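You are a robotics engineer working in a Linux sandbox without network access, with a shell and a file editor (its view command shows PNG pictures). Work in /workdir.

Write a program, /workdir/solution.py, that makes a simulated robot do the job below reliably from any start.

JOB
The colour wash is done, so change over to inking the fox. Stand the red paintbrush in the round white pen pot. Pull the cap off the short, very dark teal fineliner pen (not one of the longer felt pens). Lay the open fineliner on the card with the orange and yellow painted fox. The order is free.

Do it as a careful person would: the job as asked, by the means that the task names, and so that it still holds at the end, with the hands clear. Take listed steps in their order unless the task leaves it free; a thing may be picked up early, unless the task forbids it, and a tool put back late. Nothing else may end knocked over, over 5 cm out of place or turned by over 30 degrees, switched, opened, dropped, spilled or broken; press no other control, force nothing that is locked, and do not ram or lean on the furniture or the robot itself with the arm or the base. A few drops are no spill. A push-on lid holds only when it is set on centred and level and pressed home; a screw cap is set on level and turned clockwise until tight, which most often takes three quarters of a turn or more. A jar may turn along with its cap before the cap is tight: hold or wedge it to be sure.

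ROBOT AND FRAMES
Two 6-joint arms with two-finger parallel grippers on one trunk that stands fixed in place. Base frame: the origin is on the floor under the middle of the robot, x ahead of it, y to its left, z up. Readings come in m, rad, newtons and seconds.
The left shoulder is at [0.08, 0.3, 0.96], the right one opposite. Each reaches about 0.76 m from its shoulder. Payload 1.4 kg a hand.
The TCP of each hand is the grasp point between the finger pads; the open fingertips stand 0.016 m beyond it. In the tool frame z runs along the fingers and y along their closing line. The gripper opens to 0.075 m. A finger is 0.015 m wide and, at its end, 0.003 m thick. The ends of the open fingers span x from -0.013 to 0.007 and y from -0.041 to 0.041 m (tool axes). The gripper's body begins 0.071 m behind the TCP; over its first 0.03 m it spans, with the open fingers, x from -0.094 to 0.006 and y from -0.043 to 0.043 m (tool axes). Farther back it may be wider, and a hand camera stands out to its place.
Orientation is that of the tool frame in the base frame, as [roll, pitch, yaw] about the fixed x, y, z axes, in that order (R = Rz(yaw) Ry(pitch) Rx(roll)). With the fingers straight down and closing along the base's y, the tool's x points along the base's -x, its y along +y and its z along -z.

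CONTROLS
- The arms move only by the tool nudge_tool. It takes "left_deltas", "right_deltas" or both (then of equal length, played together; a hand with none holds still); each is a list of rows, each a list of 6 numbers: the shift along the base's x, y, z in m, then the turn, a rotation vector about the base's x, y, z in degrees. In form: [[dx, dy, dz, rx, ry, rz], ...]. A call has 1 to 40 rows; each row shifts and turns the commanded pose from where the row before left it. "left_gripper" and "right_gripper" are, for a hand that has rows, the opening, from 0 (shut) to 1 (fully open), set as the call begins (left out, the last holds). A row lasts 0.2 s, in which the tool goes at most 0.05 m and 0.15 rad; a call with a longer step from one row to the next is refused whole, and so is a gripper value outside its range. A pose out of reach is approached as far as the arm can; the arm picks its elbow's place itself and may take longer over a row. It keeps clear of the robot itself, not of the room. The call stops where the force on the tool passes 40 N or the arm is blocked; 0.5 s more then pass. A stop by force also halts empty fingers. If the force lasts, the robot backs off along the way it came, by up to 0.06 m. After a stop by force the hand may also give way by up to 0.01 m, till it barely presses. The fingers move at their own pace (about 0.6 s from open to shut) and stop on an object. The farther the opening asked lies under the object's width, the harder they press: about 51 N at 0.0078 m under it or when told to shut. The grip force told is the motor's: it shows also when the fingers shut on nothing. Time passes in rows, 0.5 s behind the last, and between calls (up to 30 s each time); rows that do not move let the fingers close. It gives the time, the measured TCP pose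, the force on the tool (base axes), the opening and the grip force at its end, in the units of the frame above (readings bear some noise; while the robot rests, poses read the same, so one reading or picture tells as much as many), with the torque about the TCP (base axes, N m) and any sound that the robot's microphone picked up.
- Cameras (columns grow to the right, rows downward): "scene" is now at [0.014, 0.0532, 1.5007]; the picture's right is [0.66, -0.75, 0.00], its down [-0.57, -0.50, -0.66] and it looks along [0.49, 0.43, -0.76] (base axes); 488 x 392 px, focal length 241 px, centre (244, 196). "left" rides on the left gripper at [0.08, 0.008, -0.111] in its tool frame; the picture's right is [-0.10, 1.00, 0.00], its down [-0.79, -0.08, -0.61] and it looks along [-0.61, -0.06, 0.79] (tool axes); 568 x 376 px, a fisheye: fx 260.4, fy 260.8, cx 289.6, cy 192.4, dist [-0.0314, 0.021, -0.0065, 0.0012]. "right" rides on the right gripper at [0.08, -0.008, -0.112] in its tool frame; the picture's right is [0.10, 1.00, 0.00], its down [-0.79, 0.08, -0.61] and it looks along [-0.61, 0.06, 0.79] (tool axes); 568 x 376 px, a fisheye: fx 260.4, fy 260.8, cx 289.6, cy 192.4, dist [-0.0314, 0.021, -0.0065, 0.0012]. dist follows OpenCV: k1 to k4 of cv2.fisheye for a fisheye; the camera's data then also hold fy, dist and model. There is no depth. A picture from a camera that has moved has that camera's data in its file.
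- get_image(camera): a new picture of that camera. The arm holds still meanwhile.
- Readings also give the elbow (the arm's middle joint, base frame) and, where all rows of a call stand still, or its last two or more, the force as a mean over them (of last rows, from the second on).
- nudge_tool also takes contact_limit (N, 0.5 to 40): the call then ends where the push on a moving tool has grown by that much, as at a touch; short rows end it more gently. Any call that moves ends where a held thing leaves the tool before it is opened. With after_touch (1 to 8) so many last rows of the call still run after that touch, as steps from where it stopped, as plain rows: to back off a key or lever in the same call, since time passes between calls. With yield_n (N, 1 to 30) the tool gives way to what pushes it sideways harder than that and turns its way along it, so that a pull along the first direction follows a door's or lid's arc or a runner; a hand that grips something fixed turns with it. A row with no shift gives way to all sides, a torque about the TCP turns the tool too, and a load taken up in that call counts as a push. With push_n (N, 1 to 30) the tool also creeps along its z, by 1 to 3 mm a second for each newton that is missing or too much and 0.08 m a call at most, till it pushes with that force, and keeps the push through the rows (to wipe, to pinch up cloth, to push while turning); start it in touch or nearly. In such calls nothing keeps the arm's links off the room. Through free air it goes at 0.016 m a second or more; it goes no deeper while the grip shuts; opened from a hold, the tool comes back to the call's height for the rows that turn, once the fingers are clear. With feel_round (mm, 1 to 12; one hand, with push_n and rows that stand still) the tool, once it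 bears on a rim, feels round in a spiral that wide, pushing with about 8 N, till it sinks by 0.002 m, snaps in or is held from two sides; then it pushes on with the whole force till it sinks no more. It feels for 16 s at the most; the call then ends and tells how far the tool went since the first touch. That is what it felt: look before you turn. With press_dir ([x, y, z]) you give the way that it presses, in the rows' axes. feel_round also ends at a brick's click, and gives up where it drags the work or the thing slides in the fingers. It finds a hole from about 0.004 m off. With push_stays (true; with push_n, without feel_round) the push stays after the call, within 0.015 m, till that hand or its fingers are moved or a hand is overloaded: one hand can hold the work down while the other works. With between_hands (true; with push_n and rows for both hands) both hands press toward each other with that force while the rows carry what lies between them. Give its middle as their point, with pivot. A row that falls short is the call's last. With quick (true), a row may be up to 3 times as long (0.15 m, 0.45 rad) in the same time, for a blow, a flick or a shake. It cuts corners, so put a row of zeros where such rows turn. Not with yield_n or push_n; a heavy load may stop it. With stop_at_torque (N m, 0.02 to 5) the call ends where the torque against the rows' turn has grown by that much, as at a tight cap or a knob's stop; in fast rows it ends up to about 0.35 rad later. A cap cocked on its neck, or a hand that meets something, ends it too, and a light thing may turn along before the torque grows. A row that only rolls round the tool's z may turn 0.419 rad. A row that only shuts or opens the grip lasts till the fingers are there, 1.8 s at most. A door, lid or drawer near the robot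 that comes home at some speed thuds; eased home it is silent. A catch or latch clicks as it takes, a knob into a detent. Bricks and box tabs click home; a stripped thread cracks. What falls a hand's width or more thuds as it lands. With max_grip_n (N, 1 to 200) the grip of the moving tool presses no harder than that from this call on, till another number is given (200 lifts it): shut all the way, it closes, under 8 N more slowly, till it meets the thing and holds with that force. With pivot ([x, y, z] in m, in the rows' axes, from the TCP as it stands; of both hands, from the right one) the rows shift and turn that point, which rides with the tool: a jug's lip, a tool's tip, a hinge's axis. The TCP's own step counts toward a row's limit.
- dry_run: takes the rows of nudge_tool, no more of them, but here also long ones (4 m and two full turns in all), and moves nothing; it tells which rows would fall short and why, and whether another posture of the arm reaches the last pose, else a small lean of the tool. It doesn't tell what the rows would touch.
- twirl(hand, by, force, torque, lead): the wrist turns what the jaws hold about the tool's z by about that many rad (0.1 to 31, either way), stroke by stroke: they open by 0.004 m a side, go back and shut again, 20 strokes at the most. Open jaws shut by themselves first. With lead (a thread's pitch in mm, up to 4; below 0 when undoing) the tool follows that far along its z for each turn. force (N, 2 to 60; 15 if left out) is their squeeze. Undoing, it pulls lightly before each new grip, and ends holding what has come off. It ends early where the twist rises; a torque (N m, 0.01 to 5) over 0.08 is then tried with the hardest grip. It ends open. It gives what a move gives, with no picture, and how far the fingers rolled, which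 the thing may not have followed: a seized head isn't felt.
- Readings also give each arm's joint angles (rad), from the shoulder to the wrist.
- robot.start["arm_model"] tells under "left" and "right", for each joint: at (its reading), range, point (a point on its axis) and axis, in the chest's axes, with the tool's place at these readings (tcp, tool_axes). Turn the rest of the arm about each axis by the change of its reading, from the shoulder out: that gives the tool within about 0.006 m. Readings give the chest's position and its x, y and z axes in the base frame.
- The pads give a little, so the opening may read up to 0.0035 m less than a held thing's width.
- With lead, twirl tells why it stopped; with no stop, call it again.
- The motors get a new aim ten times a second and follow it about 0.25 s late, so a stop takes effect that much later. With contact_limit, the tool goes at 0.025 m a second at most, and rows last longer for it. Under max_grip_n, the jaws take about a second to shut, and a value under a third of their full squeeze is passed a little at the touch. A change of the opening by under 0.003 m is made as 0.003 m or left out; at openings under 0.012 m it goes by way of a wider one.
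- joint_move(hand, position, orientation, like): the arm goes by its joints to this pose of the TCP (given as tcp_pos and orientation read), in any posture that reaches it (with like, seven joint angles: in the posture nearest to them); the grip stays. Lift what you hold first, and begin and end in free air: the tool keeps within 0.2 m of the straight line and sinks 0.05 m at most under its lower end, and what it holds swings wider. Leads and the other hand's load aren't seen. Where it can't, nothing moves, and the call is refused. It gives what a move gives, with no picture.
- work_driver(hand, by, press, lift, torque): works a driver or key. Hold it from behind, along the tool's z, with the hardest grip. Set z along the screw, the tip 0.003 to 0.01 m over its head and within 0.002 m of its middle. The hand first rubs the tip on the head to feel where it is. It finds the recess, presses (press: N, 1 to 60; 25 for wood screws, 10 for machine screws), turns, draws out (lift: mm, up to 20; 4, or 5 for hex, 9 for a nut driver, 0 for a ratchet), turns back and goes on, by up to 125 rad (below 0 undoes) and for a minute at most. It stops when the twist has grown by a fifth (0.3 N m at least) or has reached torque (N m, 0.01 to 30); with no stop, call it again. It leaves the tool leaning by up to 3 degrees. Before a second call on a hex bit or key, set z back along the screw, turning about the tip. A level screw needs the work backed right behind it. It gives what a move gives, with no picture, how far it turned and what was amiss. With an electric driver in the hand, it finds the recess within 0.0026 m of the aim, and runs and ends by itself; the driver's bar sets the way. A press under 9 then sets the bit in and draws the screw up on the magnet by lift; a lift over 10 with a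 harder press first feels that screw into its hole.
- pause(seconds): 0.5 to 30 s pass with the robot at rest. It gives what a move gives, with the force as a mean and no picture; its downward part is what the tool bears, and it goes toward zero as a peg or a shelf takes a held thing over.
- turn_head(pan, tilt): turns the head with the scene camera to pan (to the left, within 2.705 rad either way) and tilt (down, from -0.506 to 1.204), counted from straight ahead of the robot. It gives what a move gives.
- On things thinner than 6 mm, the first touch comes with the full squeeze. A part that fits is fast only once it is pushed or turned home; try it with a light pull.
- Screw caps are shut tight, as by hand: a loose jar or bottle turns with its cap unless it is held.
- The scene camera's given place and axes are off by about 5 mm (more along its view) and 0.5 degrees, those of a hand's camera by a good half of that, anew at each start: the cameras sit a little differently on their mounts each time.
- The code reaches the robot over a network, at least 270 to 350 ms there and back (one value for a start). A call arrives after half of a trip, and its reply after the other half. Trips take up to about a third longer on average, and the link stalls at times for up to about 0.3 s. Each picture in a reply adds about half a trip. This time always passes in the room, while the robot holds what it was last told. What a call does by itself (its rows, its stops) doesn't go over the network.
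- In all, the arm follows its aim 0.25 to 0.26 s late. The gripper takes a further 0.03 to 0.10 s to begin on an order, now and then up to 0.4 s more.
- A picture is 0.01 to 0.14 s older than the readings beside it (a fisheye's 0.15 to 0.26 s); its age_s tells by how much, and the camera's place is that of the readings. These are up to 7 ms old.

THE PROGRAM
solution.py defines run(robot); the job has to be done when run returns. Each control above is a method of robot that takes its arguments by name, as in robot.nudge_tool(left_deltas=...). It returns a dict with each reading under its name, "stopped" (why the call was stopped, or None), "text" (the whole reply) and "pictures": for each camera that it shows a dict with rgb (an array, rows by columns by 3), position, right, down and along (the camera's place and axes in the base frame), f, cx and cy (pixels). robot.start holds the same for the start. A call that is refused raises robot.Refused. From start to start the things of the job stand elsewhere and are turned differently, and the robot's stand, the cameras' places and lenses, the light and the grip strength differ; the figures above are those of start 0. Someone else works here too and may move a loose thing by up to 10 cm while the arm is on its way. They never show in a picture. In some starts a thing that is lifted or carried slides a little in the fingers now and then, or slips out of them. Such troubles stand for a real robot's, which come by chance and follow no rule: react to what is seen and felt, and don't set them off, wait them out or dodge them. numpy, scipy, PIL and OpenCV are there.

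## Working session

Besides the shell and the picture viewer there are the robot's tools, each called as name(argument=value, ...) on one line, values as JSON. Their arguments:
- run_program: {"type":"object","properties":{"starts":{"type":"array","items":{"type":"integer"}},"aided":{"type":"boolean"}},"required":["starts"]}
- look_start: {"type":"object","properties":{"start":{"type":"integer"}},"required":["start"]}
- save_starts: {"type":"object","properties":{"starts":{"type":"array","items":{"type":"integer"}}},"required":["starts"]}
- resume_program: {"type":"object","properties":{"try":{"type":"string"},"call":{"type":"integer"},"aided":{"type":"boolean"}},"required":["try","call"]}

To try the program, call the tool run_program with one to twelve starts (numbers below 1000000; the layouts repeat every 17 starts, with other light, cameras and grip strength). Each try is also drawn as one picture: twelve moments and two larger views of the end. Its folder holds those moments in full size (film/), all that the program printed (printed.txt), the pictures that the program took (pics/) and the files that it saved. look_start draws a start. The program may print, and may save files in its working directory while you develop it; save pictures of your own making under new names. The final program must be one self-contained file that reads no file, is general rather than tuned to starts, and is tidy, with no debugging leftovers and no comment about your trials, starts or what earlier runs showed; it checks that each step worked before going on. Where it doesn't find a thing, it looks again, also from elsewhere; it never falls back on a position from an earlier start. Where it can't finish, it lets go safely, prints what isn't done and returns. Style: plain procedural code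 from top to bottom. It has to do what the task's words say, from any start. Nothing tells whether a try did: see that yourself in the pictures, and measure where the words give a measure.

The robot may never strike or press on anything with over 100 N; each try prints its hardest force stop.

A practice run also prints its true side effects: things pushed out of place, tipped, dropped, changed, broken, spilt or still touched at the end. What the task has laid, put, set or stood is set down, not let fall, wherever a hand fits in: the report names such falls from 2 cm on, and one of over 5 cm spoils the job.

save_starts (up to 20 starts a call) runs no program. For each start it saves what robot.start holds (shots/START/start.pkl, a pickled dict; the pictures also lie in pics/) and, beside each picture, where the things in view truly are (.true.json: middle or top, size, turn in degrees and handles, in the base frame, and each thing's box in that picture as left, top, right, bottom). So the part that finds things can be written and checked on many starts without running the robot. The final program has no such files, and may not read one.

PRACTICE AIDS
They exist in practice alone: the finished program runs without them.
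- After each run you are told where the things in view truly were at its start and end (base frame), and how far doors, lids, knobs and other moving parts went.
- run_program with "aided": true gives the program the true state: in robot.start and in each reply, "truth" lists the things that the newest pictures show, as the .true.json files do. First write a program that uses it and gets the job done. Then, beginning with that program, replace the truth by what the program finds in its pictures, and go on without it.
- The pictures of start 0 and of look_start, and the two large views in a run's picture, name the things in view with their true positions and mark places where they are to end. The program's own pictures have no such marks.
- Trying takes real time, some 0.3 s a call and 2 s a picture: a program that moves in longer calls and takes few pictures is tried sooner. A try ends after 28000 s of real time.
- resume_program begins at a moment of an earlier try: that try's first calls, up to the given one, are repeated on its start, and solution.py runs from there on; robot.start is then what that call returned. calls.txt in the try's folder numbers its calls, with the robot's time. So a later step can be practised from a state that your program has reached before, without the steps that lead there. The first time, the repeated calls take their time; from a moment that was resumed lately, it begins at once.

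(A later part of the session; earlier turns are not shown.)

```bash
cd /workdir; ls dev dev/src; wc -l dev/src/*.py; cat dev/src/a_geom.py dev/src/b_vision.py
```

```text
dev:
__pycache__
aid.py
col.py
e2.py
e3.py
ed.py
fing.py
fric.py
good011.py
hand.pkl
kin0.py
lg.sh
lib0.py
map2.pkl
mkmap.py
mont.py
mount.py
mount2.py
mount3.py
off.py
old010.py
q.sh
queue
reg.py
regs.pkl
scen.py
snapshot.py
src
t1.py
t10.py
t11.py
t12.py
t13.py
t2.py
t3.py
t4.py
t5.py
t6.py
t7.py
t8.py
t9.py
use_dev.sh
views.py
wrap.py

dev/src:
a_geom.py
b_vision.py
c_motion.py
d_find.py
e_skills.py
f_run.py
  225 dev/src/a_geom.py
  316 dev/src/b_vision.py
  181 dev/src/c_motion.py
  125 dev/src/d_find.py
  241 dev/src/e_skills.py
  170 dev/src/f_run.py
 1258 total
"""Uncap the fineliner, lay it on the fox card and stand the red paintbrush in the pen pot.

Poses are 4 x 4 matrices, or stacks of them. The scene camera's top view of the desk is the
common frame: each hand picture is matched to it, which tells where that hand truly is.
A rod (pen, cap, brush) has its origin at its lead end (cap, nib, end of the handle), with x
pointing out of that end and, as it lies, z down.
"""
from functools import cache

import cv2
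import numpy as np
from scipy.optimize import least_squares
from scipy.spatial.transform import Rotation

# The desk and the things on it, in m. A rod's profile: distances from its lead end, radii there.
DESK = 0.76
POT_RADIUS, POT_HEIGHT, POT_FLOOR = 0.04, 0.098, 0.005
CARD_HALF = np.array([0.074, 0.0525])
PROFILE = {
    "pen": ([0, 0.023, 0.024, 0.09, 0.1165], [0.005, 0.005, 0.0045, 0.0043, 0.0033]),
    "open pen": ([0, 0.005, 0.013, 0.014, 0.08, 0.107], [0.001, 0.0025, 0.0025, 0.0045, 0.0043, 0.0033]),
    "brush": ([0, 0.06, 0.1, 0.12, 0.135], [0.0022, 0.004, 0.0045, 0.0043, 0.0032]),
}
LENGTH = {"pen": 0.1165, "open pen": 0.107, "cap": 0.023, "brush": 0.184}
GRIP_AT = {"pen": 0.07, "open pen": 0.055, "brush": 0.123}
ROD_RADIUS = 0.0047
NIB_THICKNESS, BARREL_THICKNESS, CAP_THICKNESS = 0.0062, 0.0087, 0.0105
TRAVEL_HEIGHT = DESK + POT_HEIGHT + 0.03

# The likeness from which a thing counts as seen: at a new place, and at the place where it was.
SEEN = {"pen": 0.5, "open pen": 0.5, "brush": 0.55, "pot": 0.6, "card": 0.6}
SEEN_AGAIN = {"pen": 0.15, "open pen": 0.15, "brush": 0.4, "pot": 0.5, "card": 0.5}

# The robot. Joints: shoulder yaw and pitch, elbow, wrist pitch, yaw and roll.
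SIDE = {"left": 1, "right": -1}
OTHER = {"left": "right", "right": "left"}
SHOULDER = {"left": np.array([0.06, 0.3, 0.96]), "right": np.array([0.06, -0.3, 0.96])}
JOINT_LOW = np.array([-2.0, -1.2, 0.5, -1.536, -1.3, -2.059])
JOINT_HIGH = np.array([2.0, 2.059, 2.9, 1.536, 1.3, 2.059])
WRIST = np.array([-0.044, 0, -0.1663])
PARKED = np.array([1.0, -0.4, 2.0, 1.2, 0, 0])
FULL_OPENING, PICK_OPENING, RELEASE_OPENING, EMPTY_OPENING = 0.075, 0.036, 0.018, 0.003
PINCH = 0.011
TOUCH_FORCE = 6
MOUNT = {"left": ([0.08, 0.0078, -0.1118], [-0.4964, -0.5477, 1.6019]),
         "right": ([0.08, -0.0078, -0.1118], [-0.5337, -0.4844, 1.4158])}
FINGER_OUTLINE = np.array([[-45.8, 2, -30], [-6, -0.2, 15], [5.4, 0, 15.2], [5.4, 2.7, 15.2],
                           [5.8, 7.3, -12.1], [5.9, 23.9, -52], [6, 24, -70], [-80, 0, -65]]) / 1000

# The top view of the desk.
CELL = 0.002
MAP = np.stack(np.meshgrid(np.arange(0.1, 0.96, CELL), np.arange(-0.66, 0.8, CELL), [DESK],
                           indexing="ij"), -1)[:, :, 0]


# ---------------------------------------------------------------- geometry

def turn(axis, angle):
    i, j = {"x": (1, 2), "y": (2, 0), "z": (0, 1)}[axis]
    pose = np.tile(np.eye(4), np.shape(angle) + (1, 1))
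    pose[..., i, i] = pose[..., j, j] = np.cos(angle)
    pose[..., j, i], pose[..., i, j] = np.sin(angle), -np.sin(angle)
    return pose


def shift(x=0, y=0, z=0):
    offset = np.stack(np.broadcast_arrays(x, y, z), -1)
    pose = np.tile(np.eye(4), offset.shape[:-1] + (1, 1))
    pose[..., :3, 3] = offset
    return pose


def make_pose(position, rotation_vector):
    pose = shift(*position)
    pose[:3, :3] = Rotation.from_rotvec(rotation_vector).as_matrix()
    return pose


def place(pose):
    return pose[..., :3, 3]


def transform(pose, points):
    return points @ np.swapaxes(pose[..., :3, :3], -1, -2) + place(pose)[..., None, :]


def norm(vectors):
    return np.linalg.norm(vectors, axis=-1)


def turn_between(start, end):
    return Rotation.from_matrix(end[..., :3, :3] @ np.swapaxes(start[..., :3, :3], -1, -2)).as_rotvec()


def straight(start, end, count):
    way, spin = place(end) - place(start), turn_between(start, end)
    return np.array([make_pose(place(start) + way * s, spin * s) @ shift(*-place(start)) @ start
                     for s in np.linspace(0, 1, count + 1)])


def combinations(*values):
    return [grid.ravel() for grid in np.meshgrid(*values, indexing="ij")]


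def lying(name, x, y, heading):
    """The pose of a thing on the desk with its middle at x, y."""
    if name not in LENGTH:
        return shift(x, y, DESK) @ turn("z", heading)
    return shift(x, y, DESK + ROD_RADIUS) @ turn("z", heading) @ turn("x", np.pi) @ shift(LENGTH[name] / 2)


def middle(name, pose):
    return place(pose @ shift(-LENGTH.get(name, 0) / 2))


def along_rod(name, count):
    return np.linspace([0, 0, 0], [-LENGTH[name], 0, 0], count)


def heading_of(pose):
    return np.arctan2(pose[..., 1, 0], pose[..., 0, 0])


def end_for_end(name, pose):
    return pose @ shift(-LENGTH[name]) @ turn("z", np.pi)


def maximise(score, start, spans, steps=7, rounds=5):
    """Coarse-to-fine grid search; score takes one array per parameter."""
    best, spans = np.array(start, float), np.array(spans, float)
    for _ in range(rounds):
        trials = combinations(*[b + np.linspace(-s, s, steps if s else 1) for b, s in zip(best, spans)])
        scores = score(*trials)
        best = np.array([values[scores.argmax()] for values in trials])
        spans *= max(3 / steps, 0.3)
    return best, scores.max()


# ---------------------------------------------------------------- the arms

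def links(hand, joints):
    """The frames of shoulder, elbow, wrist and tool."""
    q = np.moveaxis(joints, -1, 0)
    shoulder = shift(*SHOULDER[hand]) @ turn("z", q[0]) @ shift(0.02) @ turn("y", q[1])
    elbow = shoulder @ shift(z=0.264) @ turn("y", q[2] - np.pi / 2)
    wrist = elbow @ shift(0.245, 0, 0.06) @ turn("y", q[3])
    tip = wrist @ shift(0.074) @ turn("z", q[4]) @ turn("x", q[5]) @ turn("y", np.pi / 2) @ shift(*-WRIST)
    return shoulder, elbow, wrist, tip


def joints_for(hand, pose):
    """The inverse of links. For a pose beyond reach the elbow comes out straight."""
    x, y, z = np.moveaxis(place(pose @ shift(*WRIST)) - SHOULDER[hand], -1, 0)
    yaw = np.arctan2(y, x)
    rest = turn("z", -yaw) @ pose @ turn("y", -np.pi / 2)
    pitch = np.arctan2(-rest[..., 2, 0], rest[..., 0, 0])
    out, up = np.hypot(x, y) - 0.02 - 0.074 * np.cos(pitch), z + 0.074 * np.sin(pitch)
    upper, fore = 0.264, np.hypot(0.245, 0.06)
    bend = np.arccos(np.clip((out ** 2 + up ** 2 - upper ** 2 - fore ** 2) / (2 * upper * fore), -1, 1))
    shoulder = np.arctan2(out, up) - np.arctan2(fore * np.sin(bend), upper + fore * np.cos(bend))
    elbow = bend + np.arctan2(0.06, 0.245)
    return np.stack([yaw, shoulder, elbow, pitch - shoulder - elbow + np.pi / 2,
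                     np.arcsin(np.clip(rest[..., 1, 0], -1, 1)), np.arctan2(-rest[..., 1, 2], rest[..., 1, 1])], -1)


def read_pose(job, hand):
    position, angles = job["reading"][hand + "_tcp_pos"], job["reading"][hand + "_orientation"]
    return make_pose(position, Rotation.from_euler("xyz", angles).as_rotvec())


def tool_at(job, hand, joints):
    """Where the tool truly is at these joint readings, by what the hand's pictures have told so far."""
    return job["offset"][hand] @ links(hand, joints + job["bias"][hand])[3] @ job["twist"][hand]


def tool(job, hand):
    return tool_at(job, hand, joints_for(hand, read_pose(job, hand)))


def solve(job, hand, pose):
    """The joint readings for true tool poses, and their distance from the limits (below 0: out of reach)."""
    joints = joints_for(hand, np.linalg.inv(job["offset"][hand]) @ pose @ job["twist"][hand].T) - job["bias"][hand]
    return joints, np.minimum(joints - JOINT_LOW, JOINT_HIGH - joints).min(-1)


def calibrate(job, hand, true):
    """Fits the joints' offsets to all poses at which the tool was seen, and the rest to this newest one."""
    job["sightings"][hand].append((joints_for(hand, read_pose(job, hand)), true))
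    joints, seen = map(np.array, zip(*job["sightings"][hand]))

    def misses(errors):
        model = shift(*errors[6:]) @ links(hand, joints + errors[:6])[3]
        return np.r_[place(model - seen).ravel() / 0.003, turn_between(model, seen).ravel() / 0.015,
                     errors / np.repeat([0.02, 0.05, 0.01], 3)]

    job["bias"][hand] = least_squares(misses, np.zeros(9)).x[:6]
    newest = links(hand, joints[-1] + job["bias"][hand])[3]
    job["offset"][hand] = shift(*place(true - newest))
    job["twist"][hand] = np.linalg.inv(job["offset"][hand] @ newest) @ true


def opening(job, hand):
    return job["reading"][hand + "_grip_width"]


def balls(job, hand, pose, width=None):
    """Centres and radii of balls that cover hand and arm at these tool poses."""
    half = (opening(job, hand) if width is None else width) / 2
    finger = [(2, 0, 11, 5), (0, 2, -6, 6), (-13, 2, -6, 6), (-2, 6, -28, 9), (-20, 6, -28, 9), (-38, 6, -28, 9),
              (-5, 12, -55, 13), (-30, 12, -55, 13), (-55, 12, -55, 13), (-80, 12, -60, 13)]
    parts = [(x, side * (y + 1000 * half), z, r) for x, y, z, r in finger for side in (-1, 1)]
    parts += [(x, y, -80, 15) for x in (-6, -31, -57, -82) for y in (-31, 0, 31)]
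    parts += [(-44, 0, z, 33) for z in (-110, -140, -170, -200)]
    parts += [(x, 0, -119, 13) for x in (0, 20, 40, 60)] + [(86, 7 * SIDE[hand], -119, 19)]
    parts = np.array(parts) / 1000
    joints = solve(job, hand, pose)[0] + job["bias"][hand]
    shoulder, elbow, wrist, _ = [job["offset"][hand] @ frame for frame in links(hand, joints)]
    centres = [transform(pose, parts[:, :3]),
               transform(wrist, np.array([[0.07, 0, 0.065], [0.03, 0, 0.065], [0, 0, 0]])),
               transform(elbow, np.array([[x, 0, 0.06] for x in (0.2, 0.16, 0.12, 0.07)] + [[0, 0, 0.01]])),
               transform(shoulder, np.array([[0, 0, z] for z in (0.2, 0.15, 0.1, 0.05, -0.01)]))]
    radii = [0.042, 0.042, 0.048, 0.04, 0.04, 0.04, 0.052, 0.062, 0.052, 0.042, 0.042, 0.045, 0.058]
    return np.concatenate(centres, -2), np.r_[parts[:, 3], radii]


# ---------------------------------------------------------------- pictures

def pixels(view, local):
    """Columns and rows of points given in the camera's own frame."""
    x, y, z = np.moveaxis(local.astype(np.float32), -1, 0)
    if view.get("model") == "fisheye":
        radius = np.hypot(x, y) + 1e-9
        angle = np.minimum(np.arctan2(radius, z), 1.7)
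        scale = angle * np.polyval(np.float32([*view["dist"][::-1], 1]), angle ** 2) / radius
    else:
        scale = 1 / np.maximum(z, 1e-3)
    return np.stack([view["cx"] + view["f"] * scale * x, view["cy"] + view.get("fy", view["f"]) * scale * y], -1)


def project(view, points):
    return pixels(view, (points - place(view["pose"])) @ view["pose"][:3, :3])


def sample(image, spots):
    flat = np.clip(spots, -9, 9999).astype(np.float32).reshape(-1, spots.shape[-2], 2)
    return cv2.remap(image, flat, None, cv2.INTER_LINEAR).reshape(spots.shape[:-1] + image.shape[2:])


def blur(image, sigma):
    return cv2.GaussianBlur(image.astype(np.float32), (0, 0), sigma)


def finger_outline(side, width):
    return (FINGER_OUTLINE + [0, width / 2, 0]) * [1, side, 1]


def fit_mount(hand, pictures, width):
    """The camera's pose on the tool, from where the edges of the dark fingers lie in its pictures."""
    nominal = make_pose(*MOUNT[hand])
    points, ahead = [], []
    for side in (-1, 1):
        corners = transform(np.linalg.inv(nominal), finger_outline(side, width))
        for i, first, last, count in ((0, 0, 0.9, 12), (2, 0.35, 0.65, 4), (3, 0.1, 0.85, 10), (4, 0.15, 0.9, 12)):
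            for s in np.linspace(first, last, count):
                points.append(corners[i] + (corners[i + 1] - corners[i]) * s)
                ahead.append(corners[i] + (corners[i + 1] - corners[i]) * (s + 0.05 * side))
    points = np.array(points)
    along = pixels(pictures[0], np.array(ahead)) - pixels(pictures[0], points)
    outward = 1.5 * along[:, ::-1] * [1, -1] / norm(along)[:, None]
    grey = blur(np.mean([picture["rgb"].mean(2) for picture in pictures], 0), 0.8)

    def contrast(*offset):
        spots = pixels(pictures[0], points - np.stack(offset, -1)[:, None])
        outside, inside = sample(grey, spots + outward), sample(grey, spots - outward)
        return ((outside - inside) / (outside + inside + 60)).mean(1)

    return nominal @ shift(*maximise(contrast, [0, 0, 0], [0.01, 0.01, 0.016], steps=21, rounds=3)[0])


def unhidden(job, view):
    """1 where the picture is not taken up by the robot or the edge of the lens."""
    free = np.pad(np.ones(np.subtract(view["rgb"].shape[:2], 4), np.uint8), 2)
    for hand in SIDE:
        if hand == view["camera"]:
            body = np.stack(combinations([-0.094, 0.007], np.linspace(-0.047, 0.047, 7), [-0.062, -0.09, -0.13]), -1)
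            for part in (finger_outline(-1, opening(job, hand)), finger_outline(1, opening(job, hand)), body):
                outline = pixels(view, transform(np.linalg.inv(job["mount"][hand]), part))
                cv2.fillConvexPoly(free, cv2.convexHull(np.rint(outline).astype(np.int32)), 0)
            rows, columns = np.indices(free.shape)
            free[np.hypot(columns - view["cx"], rows - view["cy"]) > 1.07 * view["f"]] = 0
            continue
        centres, radii = balls(job, hand, tool(job, hand))
        shell = np.stack(combinations(*[[-1, -0.4, 0.4, 1]] * 3), -1)
        for centre, radius in zip(centres, radii):
            if (centre - place(view["pose"])) @ view["pose"][:3, 2] > radius:
                outline = project(view, centre + radius * shell / norm(shell)[:, None])
                cv2.fillConvexPoly(free, cv2.convexHull(np.clip(outline, -3000, 3000).astype(np.int32)), 0)
    return free.astype(np.float32)


def add_layers(job, view):
    """Adds maps of how teal, red, orange, colourful and bright each pixel is against the grey desk."""
    free = view["free"] = unhidden(job, view)
    rgb = blur(view["rgb"], 0.5)
    spots = project(view, MAP[::8, ::8])
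    shown = sample(blur(rgb, 2), spots)[sample(free, spots) > 0.99]
    greys = shown[(shown[:, 0] < 1.25 * shown[:, 2]) & (shown.mean(1) > 25)]
    r, g, b = np.moveaxis(rgb / (np.median(greys, 0) if len(greys) > 50 else np.median(rgb) + 1), -1, 0)
    low, high = np.minimum(np.minimum(r, g), b), np.maximum(np.maximum(r, g), b)
    view["teal"] = free * np.clip((np.minimum(g, b) - r) / (g + 0.15) / 0.28, -0.1, 1)
    view["red"] = free * np.clip((r - g - np.abs(g - b)) / (r + 0.3) / 0.6, 0, 1)
    view["orange"] = free * np.clip((r - b) / (r + 0.3) / 0.3 - 0.4, 0, 1) * (r > 1.2)
    view["colour"] = free * np.clip((high - low) / (high + 0.3) / 0.3 - 0.6, 0, 1)
    view["bright"] = free * np.clip(np.log(high + 0.01) / 0.6, -0.3, 1.3)


def top_view(view):
    """The fine grain of the desk as this picture shows it from above, and where that is usable."""
    spots = project(view, MAP)
    footprint = norm(MAP - place(view["pose"])) ** 2 / (place(view["pose"])[2] - DESK) / view["f"]
    usable = (sample(view["free"], spots) > 0.99) & (footprint < (0.012 if view["camera"] == "scene" else 0.006))
    grey = np.log(sample(blur(view["rgb"].mean(2), 0.5), spots) + 10) * usable
    fine, coarse = [blur(grey, sigma) / (blur(usable, sigma) + 1e-4) for sigma in (1, 4)]
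    return (fine - coarse) * usable, usable


def match_patches(job, view, half, reach):
    """Pairs of desk points: where this picture puts a patch of grain, and where the top view has it."""
    grain, usable = top_view(view)
    whole = cv2.blur((usable & job["mapped"]).astype(np.float32), (2 * half, 2 * half)) > 0.85
    pairs = []
    for i, j in zip(*combinations(*[range(half, size - half, half) for size in grain.shape])):
        if not whole[i, j]:
            continue
        top, left = max(i - half - reach, 0), max(j - half - reach, 0)
        fit = cv2.matchTemplate(job["grain"][top:i + half + reach, left:j + half + reach],
                                grain[i - half:i + half, j - half:j + half], cv2.TM_CCOEFF_NORMED)
        a, b = np.unravel_index(fit.argmax(), fit.shape)
        if fit[a, b] > 0.45 and 0 < a < fit.shape[0] - 1 and 0 < b < fit.shape[1] - 1:
            da, db = [0.5 * (p - n) / (p + n - 2 * c - 1e-9) for p, c, n in (fit[a - 1:a + 2, b], fit[a, b - 1:b + 2])]
            moved = np.array([top + a + da + half - i, left + b + db + half - j, 0])
            pairs.append((MAP[i, j], MAP[i, j] + CELL * moved))
    return np.reshape(pairs, (-1, 2, 3))


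def register(job, view, guess):
    """The camera's true pose from the desk's grain, or None if too little of it matches near this guess."""
    trial = dict(view, pose=guess)
    for half, reach in ((16, 18), (13, 5), (12, 3)):
        pairs = match_patches(job, trial, half, reach)
        if len(pairs) < 12:
            return None
        eye = place(trial["pose"])

        def misses(change):
            rays, origin = Rotation.from_rotvec(change[3:]).apply(pairs[:, 0] - eye), eye + change[:3]
            hits = origin + rays * (DESK - origin[2]) / rays[:, 2:]
            return np.r_[(hits - pairs[:, 1])[:, :2].ravel() / CELL, 10 * change[:3], 2 * change[3:]]

        change = least_squares(misses, np.zeros(6), loss="soft_l1").x
        change = least_squares(misses, change, loss="cauchy", f_scale=0.4).x
        trial["pose"] = make_pose(eye + change[:3], change[3:]) @ shift(*-eye) @ trial["pose"]
    agreeing = norm(misses(change)[:-6].reshape(-1, 2)) < 0.7
    plausible = norm(place(trial["pose"] - guess)) < 0.05 and norm(turn_between(guess, trial["pose"])) < 0.2
    return trial["pose"] if plausible and agreeing.sum() >= 20 and agreeing.mean() > 0.5 else None


def make_view(job, camera, picture):
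    view = dict(picture, camera=camera, sure=camera == "scene")
    if camera in SIDE:
        view["pose"] = tool(job, camera) @ job["mount"][camera]
    else:
        axes = np.column_stack([picture["right"], picture["down"], picture["along"]])
        view["pose"] = make_pose(picture["position"], Rotation.from_matrix(axes).as_rotvec())
    add_layers(job, view)
    return view


def locate_hand(job, view):
    """Corrects the pose of a hand's picture, and with it where that hand is thought to be."""
    for tilt in np.r_[[[0, 0, 0]], 0.08 * np.eye(3), -0.08 * np.eye(3)]:
        pose = register(job, view, view["pose"] @ make_pose([0, 0, 0], tilt))
        if pose is not None:
            view.update(pose=pose, sure=True)
            calibrate(job, view["camera"], pose @ np.linalg.inv(job["mount"][view["camera"]]))
            return


def look(job, camera):
    view = make_view(job, camera, job["robot"].get_image(camera=camera)["pictures"][camera])
    if camera in SIDE:
        locate_hand(job, view)
    return view


def map_desk(job, view):
    """Keeps the top view, and how far each spot of bare desk lies from an edge or a thing."""
    job["grain"], job["mapped"] = top_view(view)
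    spots = project(view, MAP)
    r, _, b = np.moveaxis(sample(blur(view["rgb"], 2), spots) + 1, -1, 0)
    rough = blur(np.abs(job["grain"]), 5)
    grainy = job["mapped"] & (rough > 0.35 * np.percentile(rough[job["mapped"]], 75))
    warmth = np.log(r / b)
    bare = grainy & (warmth < np.percentile(warmth[grainy], 25) + 0.2) & (sample(view["colour"], spots) < 0.5)
    job["room"] = cv2.distanceTransform(np.pad(blur(bare, 1.5) > 0.5, 1).astype(np.uint8), cv2.DIST_L2, 5)[1:-1, 1:-1] * CELL


def room_at(job, points):
    cells = (np.atleast_2d(points)[..., 1::-1] - MAP[0, 0, 1::-1]) / CELL
    return sample(job["room"], cells)


# ---------------------------------------------------------------- finding things

@cache
def template(name, most):
    """What a thing looks like: a layer, a weight, and points at which that layer is higher than at their partners.

    Of a rod, at most so much counts from its lead end on.
    """
    def points(x, y, z=0):
        return np.stack(np.broadcast_arrays(x, y, z), -1).reshape(-1, 3).astype(np.float32)

    def ring(radius, z):
        angle = np.linspace(0, 2 * np.pi, 24, endpoint=False)[:, None]
        return points(np.cos(angle) * radius, np.sin(angle) * radius, z)

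    def frame(*margins):
        s = np.linspace(-0.9, 0.9, 6)[:, None]
        return np.concatenate([np.r_[points(s, sides), points(sides, s)] * points(*(CARD_HALF + m)) for m in margins])

    sides = np.array([-1, 1])
    if name == "pot":
        rim = POT_HEIGHT - 0.002
        return [("bright", 1.2, ring([0.0385, 0.0385], rim), ring([0.032, 0.045], rim)),
                ("bright", 0.5, ring([0.018, 0.034], POT_FLOOR), ring([0.048, 0.054], POT_FLOOR)),
                ("colour", -1, ring(0.025, POT_FLOOR), None)]
    if name == "card":
        return [("bright", 1, frame(-0.003, -0.01), frame(0.003, 0.01))]
    if name == "fox":
        return [("orange", 7, points(*combinations(np.linspace(-0.045, 0.045, 19), np.linspace(-0.03, 0.03, 13))), None)]
    if name == "dark line":
        s = np.linspace(0.02, 0.1, 15)[:, None]
        return [("bright", 1, points(-s, 0.01 * sides), points(-s, 0 * sides))]
    layer, length = "red" if name == "brush" else "teal", min(PROFILE[name][0][-1], most)
    s, tips = np.linspace(0.002, length - 0.002, 20)[:, None], np.array([0.0015, 0.004, 0.009])
    radius = np.interp(s, *PROFILE[name])
    terms = [(layer, 0.5, points(-s, (radius - 0.001) * sides), points(-s, (radius + 0.0012) * sides)),
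             (layer, 0.5, points(-s, 0.001 * sides), points(-s, 0.012 * sides)),
             (layer, 0.15, points(-tips, 0), points(tips, 0)),
             (layer, -0.15, points(np.array([0.015, 0.025]), 0), None)]
    if length < most:
        terms += [(layer, 0.15, points(tips - length, 0), points(-tips - length, 0)),
                  (layer, -0.15, points(np.array([-0.015, -0.025]) - length, 0), None),
                  ("colour", -0.8, points(-s[::2], np.array([-0.03, -0.018, 0.018, 0.03])), None)]
    return terms


def facing(view, name, poses):
    """Rod poses rolled to face the camera, and stretched by what the end faces add to the outline."""
    sight = np.einsum("...i,...ij->...j", place(poses) - place(view["pose"]), poses[..., :3, :3])
    bulge = PROFILE[name][1][0] * np.abs(sight[..., 0]) / np.maximum(norm(sight[..., 1:]), 0.02)
    rolled = poses @ turn("x", np.arctan2(-sight[..., 1], sight[..., 2])) @ shift(bulge)
    rolled[..., :3, 0] *= 1 + 2 * bulge[..., None] / LENGTH[name]
    return rolled


def likeness(views, name, poses, most=np.inf):
    """How well the pictures agree with the thing being at each of these poses; about 1 at best."""
    total = 0
    for view in views:
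        local = np.float32(np.linalg.inv(view["pose"]) @ (facing(view, name, poses) if name in PROFILE else poses))
        for layer, weight, points, partners in template(name, most):
            spots = pixels(view, transform(local, points))
            values, shown = sample(view[layer], spots), sample(view["free"], spots)
            if partners is not None:
                spots = pixels(view, transform(local, partners))
                values, shown = values - sample(view[layer], spots), shown * sample(view["free"], spots)
            total = total + weight * (values * shown).mean(-1) / np.maximum(shown.mean(-1), 0.5)
    return total / len(views)


def refine_lying(view, name, pose):
    """Score and best pose near this one. A rod is not slid along itself while its lead end is out of sight."""
    frame = shift(*middle(name, pose)[:2]) @ turn("z", heading_of(pose))

    def score(along, across, spin):
        poses = frame @ lying(name, along, across, spin)
        hidden = 1 - sample(view["free"], project(view, place(poses))) if name in LENGTH else 0
        return likeness([view], name, poses) - 12 * hidden * np.abs(along)

    spans = {"pot": [0.008, 0.008, 0], "card": [0.024, 0.024, 0.2]}.get(name, [0.024, 0.005, 0.09])
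    best, value = maximise(score, [0, 0, 0], spans)
    pose = frame @ lying(name, *best)
    return value * (min(likeness([view], "fox", pose), 1) if name == "card" else 1), pose


def candidates(view, name, near=None, within=0.16):
    """Places on the desk that look like the thing in this picture, as (score, pose), best first."""
    spots = project(view, MAP + [0, 0, 0.004])
    if name == "pot":
        angle = np.linspace(0, 2 * np.pi, 120)
        kernel = np.zeros((51, 51), np.float32)
        for radius, weight in ((0.0385, 1), (0.032, -0.5), (0.045, -0.5)):
            np.add.at(kernel, tuple(np.rint(25 + radius / CELL * f(angle)).astype(int) for f in (np.cos, np.sin)), weight)
        hint = cv2.filter2D(sample(view["bright"], project(view, MAP + [0, 0, POT_HEIGHT])), -1, kernel)
    elif name == "card":
        hint = blur(sample(view["orange"], spots), 10) * blur(sample(view["bright"] - view["colour"], spots), 15)
    else:
        layer = sample(view["red" if name == "brush" else "teal"], spots)
        hint = (blur(layer, 2) - blur(layer, 6)) * (1 - blur(sample(view["colour"], spots), 12))
    if near is not None:
        hint[norm(MAP[..., :2] - near[:2]) > within] = 0
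    peaks = (hint == cv2.dilate(hint, np.ones((7, 7)))) & (hint > 0)
    seeds = MAP[peaks][np.argsort(-hint[peaks])[:60 if name in LENGTH and near is None else 12]]
    headings = [0] if name == "pot" else np.radians(np.arange(0, 180, 6))
    slides = ([-0.045, -0.015, 0.015, 0.045], [0]) if name in LENGTH else [np.linspace(-0.03, 0.03, 7)] * 2
    heading, along, across = combinations(headings, *slides)
    dx, dy, _ = place(turn("z", heading) @ shift(along, across)).T
    rough = []
    for x, y, _ in seeds:
        poses = lying(name, x + dx, y + dy, heading)
        scores = likeness([view], name, poses)
        rough.append((scores.max(), poses[scores.argmax()]))
    found = []
    for _, pose in sorted(rough, key=lambda item: -item[0])[:10]:
        found.append(refine_lying(view, name, pose))
        if name in LENGTH:
            found.append(refine_lying(view, name, found[-1][1] @ shift(-PROFILE[name][0][-1]) @ turn("z", np.pi)))
    distinct = []
    for score, pose in sorted(found, key=lambda item: -item[0]):
        if all(norm(middle(name, pose) - middle(name, kept)) > 0.06 for _, kept in distinct):
            distinct.append((score, pose))
    return distinct


def end_thickness(view, name, pen):
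    """How thick the pen looks just behind its lead end: the cap is thickest, the nib thinnest."""
    grid = np.stack(combinations(-np.linspace(0.004, 0.011, 10), np.linspace(-0.01, 0.01, 101), [0]), -1)
    across = sample(view["teal"], project(view, transform(facing(view, name, pen), grid))).reshape(10, -1).mean(0)
    return 0.0002 * np.sum(across > across.min() + max(0.4 * np.ptp(across), 0.2))
```

```bash
cd /workdir; cat dev/src/c_motion.py dev/src/d_find.py
```

```text
# ---------------------------------------------------------------- room to move

def body(job, hand, poses, width=None, load=None):
    """The balls of an arm together with those of its load, which is a name and a pose in the tool."""
    centres, radii = balls(job, hand, poses, width)
    if load is None:
        return centres, radii
    rod = transform(poses @ load[1], along_rod(load[0], 9))
    return np.concatenate([rod, centres], -2), np.r_[[ROD_RADIUS] * 9, radii]


def gap_between(first, second):
    distances = norm(first[0][..., :, None, :] - second[0][..., None, :, :])
    return (distances - first[1][:, None] - second[1]).min((-1, -2))


def gap_to_other_arm(job, hand, centres, radii):
    other = OTHER[hand]
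    gaps = np.full(centres.shape[:-2], np.inf)
    for centre, radius in zip(*body(job, other, tool(job, other), load=job["held"][other])):
        gaps = np.minimum(gaps, (norm(centres - centre) - radii).min(-1) - radius)
    return gaps


def gap_to_own_arm(centres, radii):
    """The least distance of hand and load from their own upper arm."""
    return gap_between((centres[..., :-13, :], radii[:-13]), (centres[..., -5:, :], radii[-5:]))


def gap_to_room(job, centres, radii):
    """The least distance to the desk, the pot and the robot's stand. Fingertips and load may touch the desk."""
    centres, radii = centres[..., :-2, :], radii[:-2]
    gaps = [centres[..., 2] - DESK + 0.04 * (radii < 0.01),
            norm(np.maximum(np.abs(centres - [0, 0, 0.45]) - [0.165, 0.42, 0.445], 0)),
            norm(centres[..., :2] - [-0.04, 0]) - 0.04]
    if "pot" in job["things"]:
        radius, height = (0.085, LENGTH["brush"]) if job["potted"] else (POT_RADIUS, POT_HEIGHT)
        aside = norm(centres[..., :2] - place(job["things"]["pot"])[:2]) - radius
        gaps.append(np.hypot(np.maximum(aside, 0), np.maximum(centres[..., 2] - DESK - height, 0)))
    return (np.min(gaps, 0) - radii).min(-1)


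def lowest(centres, radii):
    return (centres[..., :-2, 2] - radii[:-2]).min(-1)


def raised(job, hand, poses, load=None):
    """The poses straight above these at which hand and load would pass over the pot."""
    return shift(z=np.maximum(TRAVEL_HEIGHT - lowest(*body(job, hand, poses, load=load)), 0)) @ poses


def resting(poses, width):
    """These poses, lifted just so far that no fingertip is under the desk."""
    tips = np.stack(combinations([-0.001, 0.007], [-width / 2 - 0.002, width / 2 + 0.002], [0.016]), -1)
    return shift(z=np.maximum(DESK - transform(poses, tips)[..., 2].min(-1), 0)) @ poses


def tightness(margin, wanted):
    """A cost that is 0 from the wanted margin on, and infinite where none is left."""
    return np.where(margin > 0, np.maximum(wanted / np.maximum(margin, 1e-9) - 1, 0), np.inf)


def strain(job, hand, poses):
    joints, margin = solve(job, hand, poses)
    return 0.5 * tightness(margin, 0.3) + 0.2 * joints[..., 4] ** 2 + 0.05 * joints[..., 5] ** 2


def cheapest(job, hand, poses, dislike, width, load=None, room=0.025):
    """Cost and index of the pose that is best reached from above; the cost is infinite if none is."""
    costs = dislike + strain(job, hand, poses)
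    best = np.argsort(costs)[:400]
    arm = body(job, hand, poses[best], width, load)
    gaps = np.min([gap_to_room(job, *arm), gap_to_own_arm(*arm), gap_to_other_arm(job, hand, *arm) / 2], 0)
    costs = costs[best] + tightness(gaps, room) + strain(job, hand, raised(job, hand, poses[best], load))
    return costs.min(), best[costs.argmin()]


# ---------------------------------------------------------------- moving

def unload(job, hand):
    """Notes that the load is out of the hand, and most likely lies under it."""
    name, grip = job["held"][hand]
    rod = tool(job, hand) @ grip
    job["held"][hand] = None
    job["things"][name] = lying(name, *middle(name, rod)[:2], heading_of(rod))


def nudge(job, paths, width=None, still=0, may_stop=False):
    """Runs hands along equally long paths of poses. Fails if a load leaves the fingers or the way is blocked."""
    rows = {hand: np.c_[np.diff(place(path), axis=0), np.degrees(turn_between(path[:-1], path[1:]))].tolist()
            + [[0] * 6] * still for hand, path in paths.items()}
    grips = {hand + "_gripper": width / FULL_OPENING for hand in paths if width is not None}
    for first in range(0, max(map(len, rows.values())), 40):
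        deltas = {hand + "_deltas": rows[hand][first:first + 40] for hand in rows}
        job["reading"] = job["robot"].nudge_tool(**deltas, **grips)
        for hand, load in job["held"].items():
            if load and opening(job, hand) < EMPTY_OPENING:
                unload(job, hand)
                raise RuntimeError(f"the {load[0]} has left the fingers")
        if job["reading"]["stopped"] and not may_stop:
            raise RuntimeError(f"the arm was stopped: {job['reading']['stopped']}")


def set_grip(job, hand, width):
    nudge(job, {hand: np.array([np.eye(4)] * 2)}, width, still=3)


def glide(job, hand, goal, step=0.02, **options):
    start = tool(job, hand)
    count = max(norm(place(goal - start)) / step, norm(turn_between(start, goal)) / 0.08)
    nudge(job, {hand: straight(start, goal, int(count) + 1)}, **options)


def settle(job, hand, goal, tolerance=0.003, step=0.02):
    """Glides to the goal and makes up for what friction and sag leave over, but does not force its way."""
    allowance = norm(place(goal - tool(job, hand))) + 0.035
    for _ in range(6):
        now = tool(job, hand)
        miss = norm(place(goal - now))
        if allowance < 0 or (miss < tolerance and norm(turn_between(now, goal)) < 0.06):
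            break
        allowance -= miss
        glide(job, hand, goal, step, still=1)


def touch_down(job, hand, goal, deeper=0):
    """Glides down to the goal and feels on down, until something bears the tool or it is that much deeper."""
    glide(job, hand, goal, step=0.004, still=1)
    for _ in range(4):
        above = place(tool(job, hand) - goal)[2] + deeper
        if above < 0.0005 or job["reading"][hand + "_contact_force"][2] > TOUCH_FORCE:
            break
        glide(job, hand, shift(z=-min(above + 0.002, 0.005)) @ tool(job, hand), step=0.004, still=1)


def rise(job, hand):
    """Lifts a low hand straight up, tilting it as far as its reach demands."""
    now, load = tool(job, hand), job["held"][hand]
    if lowest(*body(job, hand, now, load=load)) > TRAVEL_HEIGHT - 0.015:
        return
    outward = shift(*place(now)) @ turn("z", solve(job, hand, now)[0][0])
    tilts = np.radians(np.arange(-40, 41, 5))
    poses = raised(job, hand, outward @ turn("y", tilts) @ np.linalg.inv(outward) @ now, load)
    costs = np.abs(tilts) + 10 * np.maximum(0.03 - solve(job, hand, poses)[1], 0)
    settle(job, hand, shift(z=0.005) @ poses[costs.argmin()], 0.018, step=0.015)


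def travel(job, hand, goal, width=None):
    """Swings the arm by its joints to a pose above the pot's height, on the bow that has most room."""
    rise(job, hand)
    load, (first, last) = job["held"][hand], solve(job, hand, np.array([tool(job, hand), goal]))[0]
    if np.abs(last - first).max() < 0.06 and width is None:
        return

    def path(bows, count):
        s = np.linspace(0, 1, count + 1)[:, None]
        joints = first + (last - first) * s + 4 * s * (1 - s) * bows[..., None, :]
        return np.clip(joints, np.minimum(JOINT_LOW, first), np.maximum(JOINT_HIGH, first))

    bows = np.stack(combinations([-0.4, 0, 0.4], [-0.5, -0.25, -0.1, 0, 0.2], [-0.3, 0, 0.3], [-0.3, 0, 0.3], [0], [0]), -1)
    trials = tool_at(job, hand, path(bows, 16))
    arm = body(job, hand, trials, width, load)
    gaps = np.min([gap_to_room(job, *arm), gap_to_own_arm(*arm) + 0.025, gap_to_other_arm(job, hand, *arm)], 0)
    lengths = norm(np.diff(place(trials), axis=1))
    costs = 20 * np.maximum(0.045 - gaps, 0) + 10 * np.maximum(TRAVEL_HEIGHT - 0.005 - lowest(*arm), 0)
    if load:
        costs += np.maximum(0.05 - room_at(job, place(trials)), 0)
    best = (costs.sum(1) + lengths.sum(1) + 0.2 * norm(bows)).argmin()
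    if gaps[best].min() < min(gaps[best, 0], 0):
        raise RuntimeError("there is no free way for the arm")
    turns = norm(turn_between(trials[best, :-1], trials[best, 1:]))
    count = 16 * max(lengths[best].max() / 0.03, turns.max() / 0.12)
    nudge(job, {hand: links(hand, path(bows[best], int(count) + 1))[3]}, width, still=1)


def park(job, hand):
    """Folds an empty arm up at the robot's side, out of the way and out of the scene camera's view."""
    if job["held"][hand] is None:
        travel(job, hand, tool_at(job, hand, PARKED * [SIDE[hand], 1, 1, 1, 1, 1]))


# ---------------------------------------------------------------- looking for things

def spot(job, views, name, near=None):
    """Notes where a thing lies if these pictures show it near that point, or else at or near its last place."""
    found = []
    if near is None:
        near = middle(name, job["things"][name])
        stayed = [refine_lying(view, name, job["things"][name]) for view in views]
        found = [(1.25 * score, pose) for score, pose in stayed if score > SEEN_AGAIN[name]]
    if not found or name not in LENGTH:
        found += [item for view in views for item in candidates(view, name, near) if item[0] > SEEN[name]]
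    if found:
        job["things"][name] = max(found, key=lambda item: item[0])[1]
    return bool(found)


def plan_look(job, hand, point):
    """Cost and pose for pointing the fingers, and so the camera, at a point from a little way off.

    The hand stays high and in front of the robot, away from what stands round the desk's edge,
    and leaves the other arm room to come down.
    """
    shoulder = SHOULDER[hand]
    bearing = np.arctan2(point[1] - shoulder[1], point[0] - shoulder[0])
    swing, tilt, distance = combinations(np.radians([-40, -20, 0, 20, 40]), np.radians(np.arange(-10, 81, 10)),
                                         np.arange(0.15, 0.4, 0.03))
    poses = shift(*point) @ turn("z", bearing + swing) @ turn("y", np.pi - tilt) @ shift(z=-distance)
    centres, radii = body(job, hand, poses)
    ahead, aside, _ = ((place(np.array([poses, poses @ shift(*WRIST)])) - shoulder) * [1, SIDE[hand], 1]).T
    allowed = ((aside < 0.42 * ahead) & (np.hypot(ahead, aside) < 0.55)).all(1) & (lowest(centres, radii) > TRAVEL_HEIGHT)
    headroom = np.min([gap_to_other_arm(job, hand, centres + [0, 0, up], radii) for up in (0.07, 0.14)], 0)
    dislike = 12 * distance + np.abs(tilt) + np.abs(swing) + 3 * tightness(headroom, 0.08)
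    cost, best = cheapest(job, hand, poses, np.where(allowed, dislike, np.inf), PICK_OPENING)
    return cost, poses[best]


def look_at(job, point, hands=SIDE):
    """A close picture of a point, taken by the empty hand that is best placed for it; in a list, or none."""
    plans = [(*plan_look(job, hand, point), hand) for hand in hands if job["held"][hand] is None]
    cost, pose, hand = min(plans, key=lambda plan: plan[0], default=(np.inf, None, None))
    if cost == np.inf:
        return []
    park(job, OTHER[hand])
    travel(job, hand, pose, PICK_OPENING)
    return [look(job, hand)]


def park_both(job):
    for hand in SIDE:
        park(job, hand)


def find(job, name):
    """Looks closely where the scene camera suggests the thing or it last was, then all over the desk.

    Gives the picture that shows it.
    """
    park_both(job)
    scene = look(job, "scene")
    guesses = [(score, middle(name, pose)) for score, pose in candidates(scene, name)[:3] if score > 0.1]
    if guesses and name not in LENGTH and spot(job, [scene], name, guesses[0][1]):
        return scene
    if name in job["things"]:
        guesses.append((0.3, middle(name, job["things"][name])))
    likely = [point for _, point in sorted(guesses, key=lambda guess: -guess[0])]
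    everywhere = MAP[80:340:80, 50::90].reshape(-1, 3)
    everywhere = sorted(everywhere[room_at(job, everywhere) > 0], key=lambda point: abs(point[1] - 0.1))
    for point in likely + everywhere:
        views = look_at(job, point)
        for score, pose in candidates(views[0], name, point)[:1] if views else []:
            if score > SEEN[name] / 2 and norm(middle(name, pose) - point) > 0.05:
                point = middle(name, pose)
                views = look_at(job, point)
        if spot(job, views, name, point):
            return views[0]
    raise LookupError(f"the {name} is nowhere to be seen")


def find_pen(job):
    """Finds the fineliner, tells its ends apart and gives its name: "pen" or "open pen"."""
    name = "open pen" if job["uncapped"] else "pen"
    view = find(job, name)
    poses = job["things"][name], end_for_end(name, job["things"][name])
    thickness = [end_thickness(view, name, pose) for pose in poses]
    if job["pulled"] and max(thickness) < CAP_THICKNESS:
        name, job["uncapped"] = "open pen", True
    job["things"][name] = poses[np.argmin(thickness) if job["uncapped"] else np.argmax(thickness)]
    return name


def check_unmoved(job, views, name, by):
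    """Looks at a thing again on the way to it, and fails if it is gone or has moved by more than that."""
    before = job["things"][name]
    if not spot(job, views, name):
        raise RuntimeError(f"the {name} is no longer where it was seen")
    if norm(place(job["things"][name] - before)) > by:
        raise RuntimeError(f"the {name} lies elsewhere now")


def measure_load(job, hand, views):
    """Notes how a held rod has slid or turned between the fingers, and gives the pose at which it is seen.

    Cameras other than the hand's own may see it a little off where the hand is thought to be.
    """
    name, grip = job["held"][hand]
    play = 0.012 * any(view["camera"] != hand for view in views)
    jutting = GRIP_AT[name] - 0.015

    def slid(along, angle, aside=0, depth=0):
        return shift(0, aside, PINCH + depth) @ turn("y", angle) @ shift(z=-PINCH) @ grip @ shift(along)

    def score(along, angle, aside, depth):
        own, other = tool(job, hand) @ slid(along, angle), tool(job, hand) @ slid(along, angle, aside, depth)
        fit = sum(likeness([view], name, own if view["camera"] == hand else other, jutting) for view in views)
        return fit - 5 * np.abs(along) - 0.5 * np.abs(angle) - 600 * (aside ** 2 + depth ** 2)

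    best, _ = maximise(score, [0, 0, 0, 0], [0, 0.5, play, play], steps=15, rounds=1)
    best, _ = maximise(score, best, [0.03, 0.4, 0, 0], steps=31, rounds=1)
    best, value = maximise(score, best, [0.006, 0.08, play / 3, play / 3], steps=7, rounds=3)
    best = best if value > 0.1 else np.zeros(4)
    if all(view["sure"] or view["camera"] == hand for view in views):
        job["held"][hand] = name, slid(*best[:2])
    return tool(job, hand) @ slid(*best)
```

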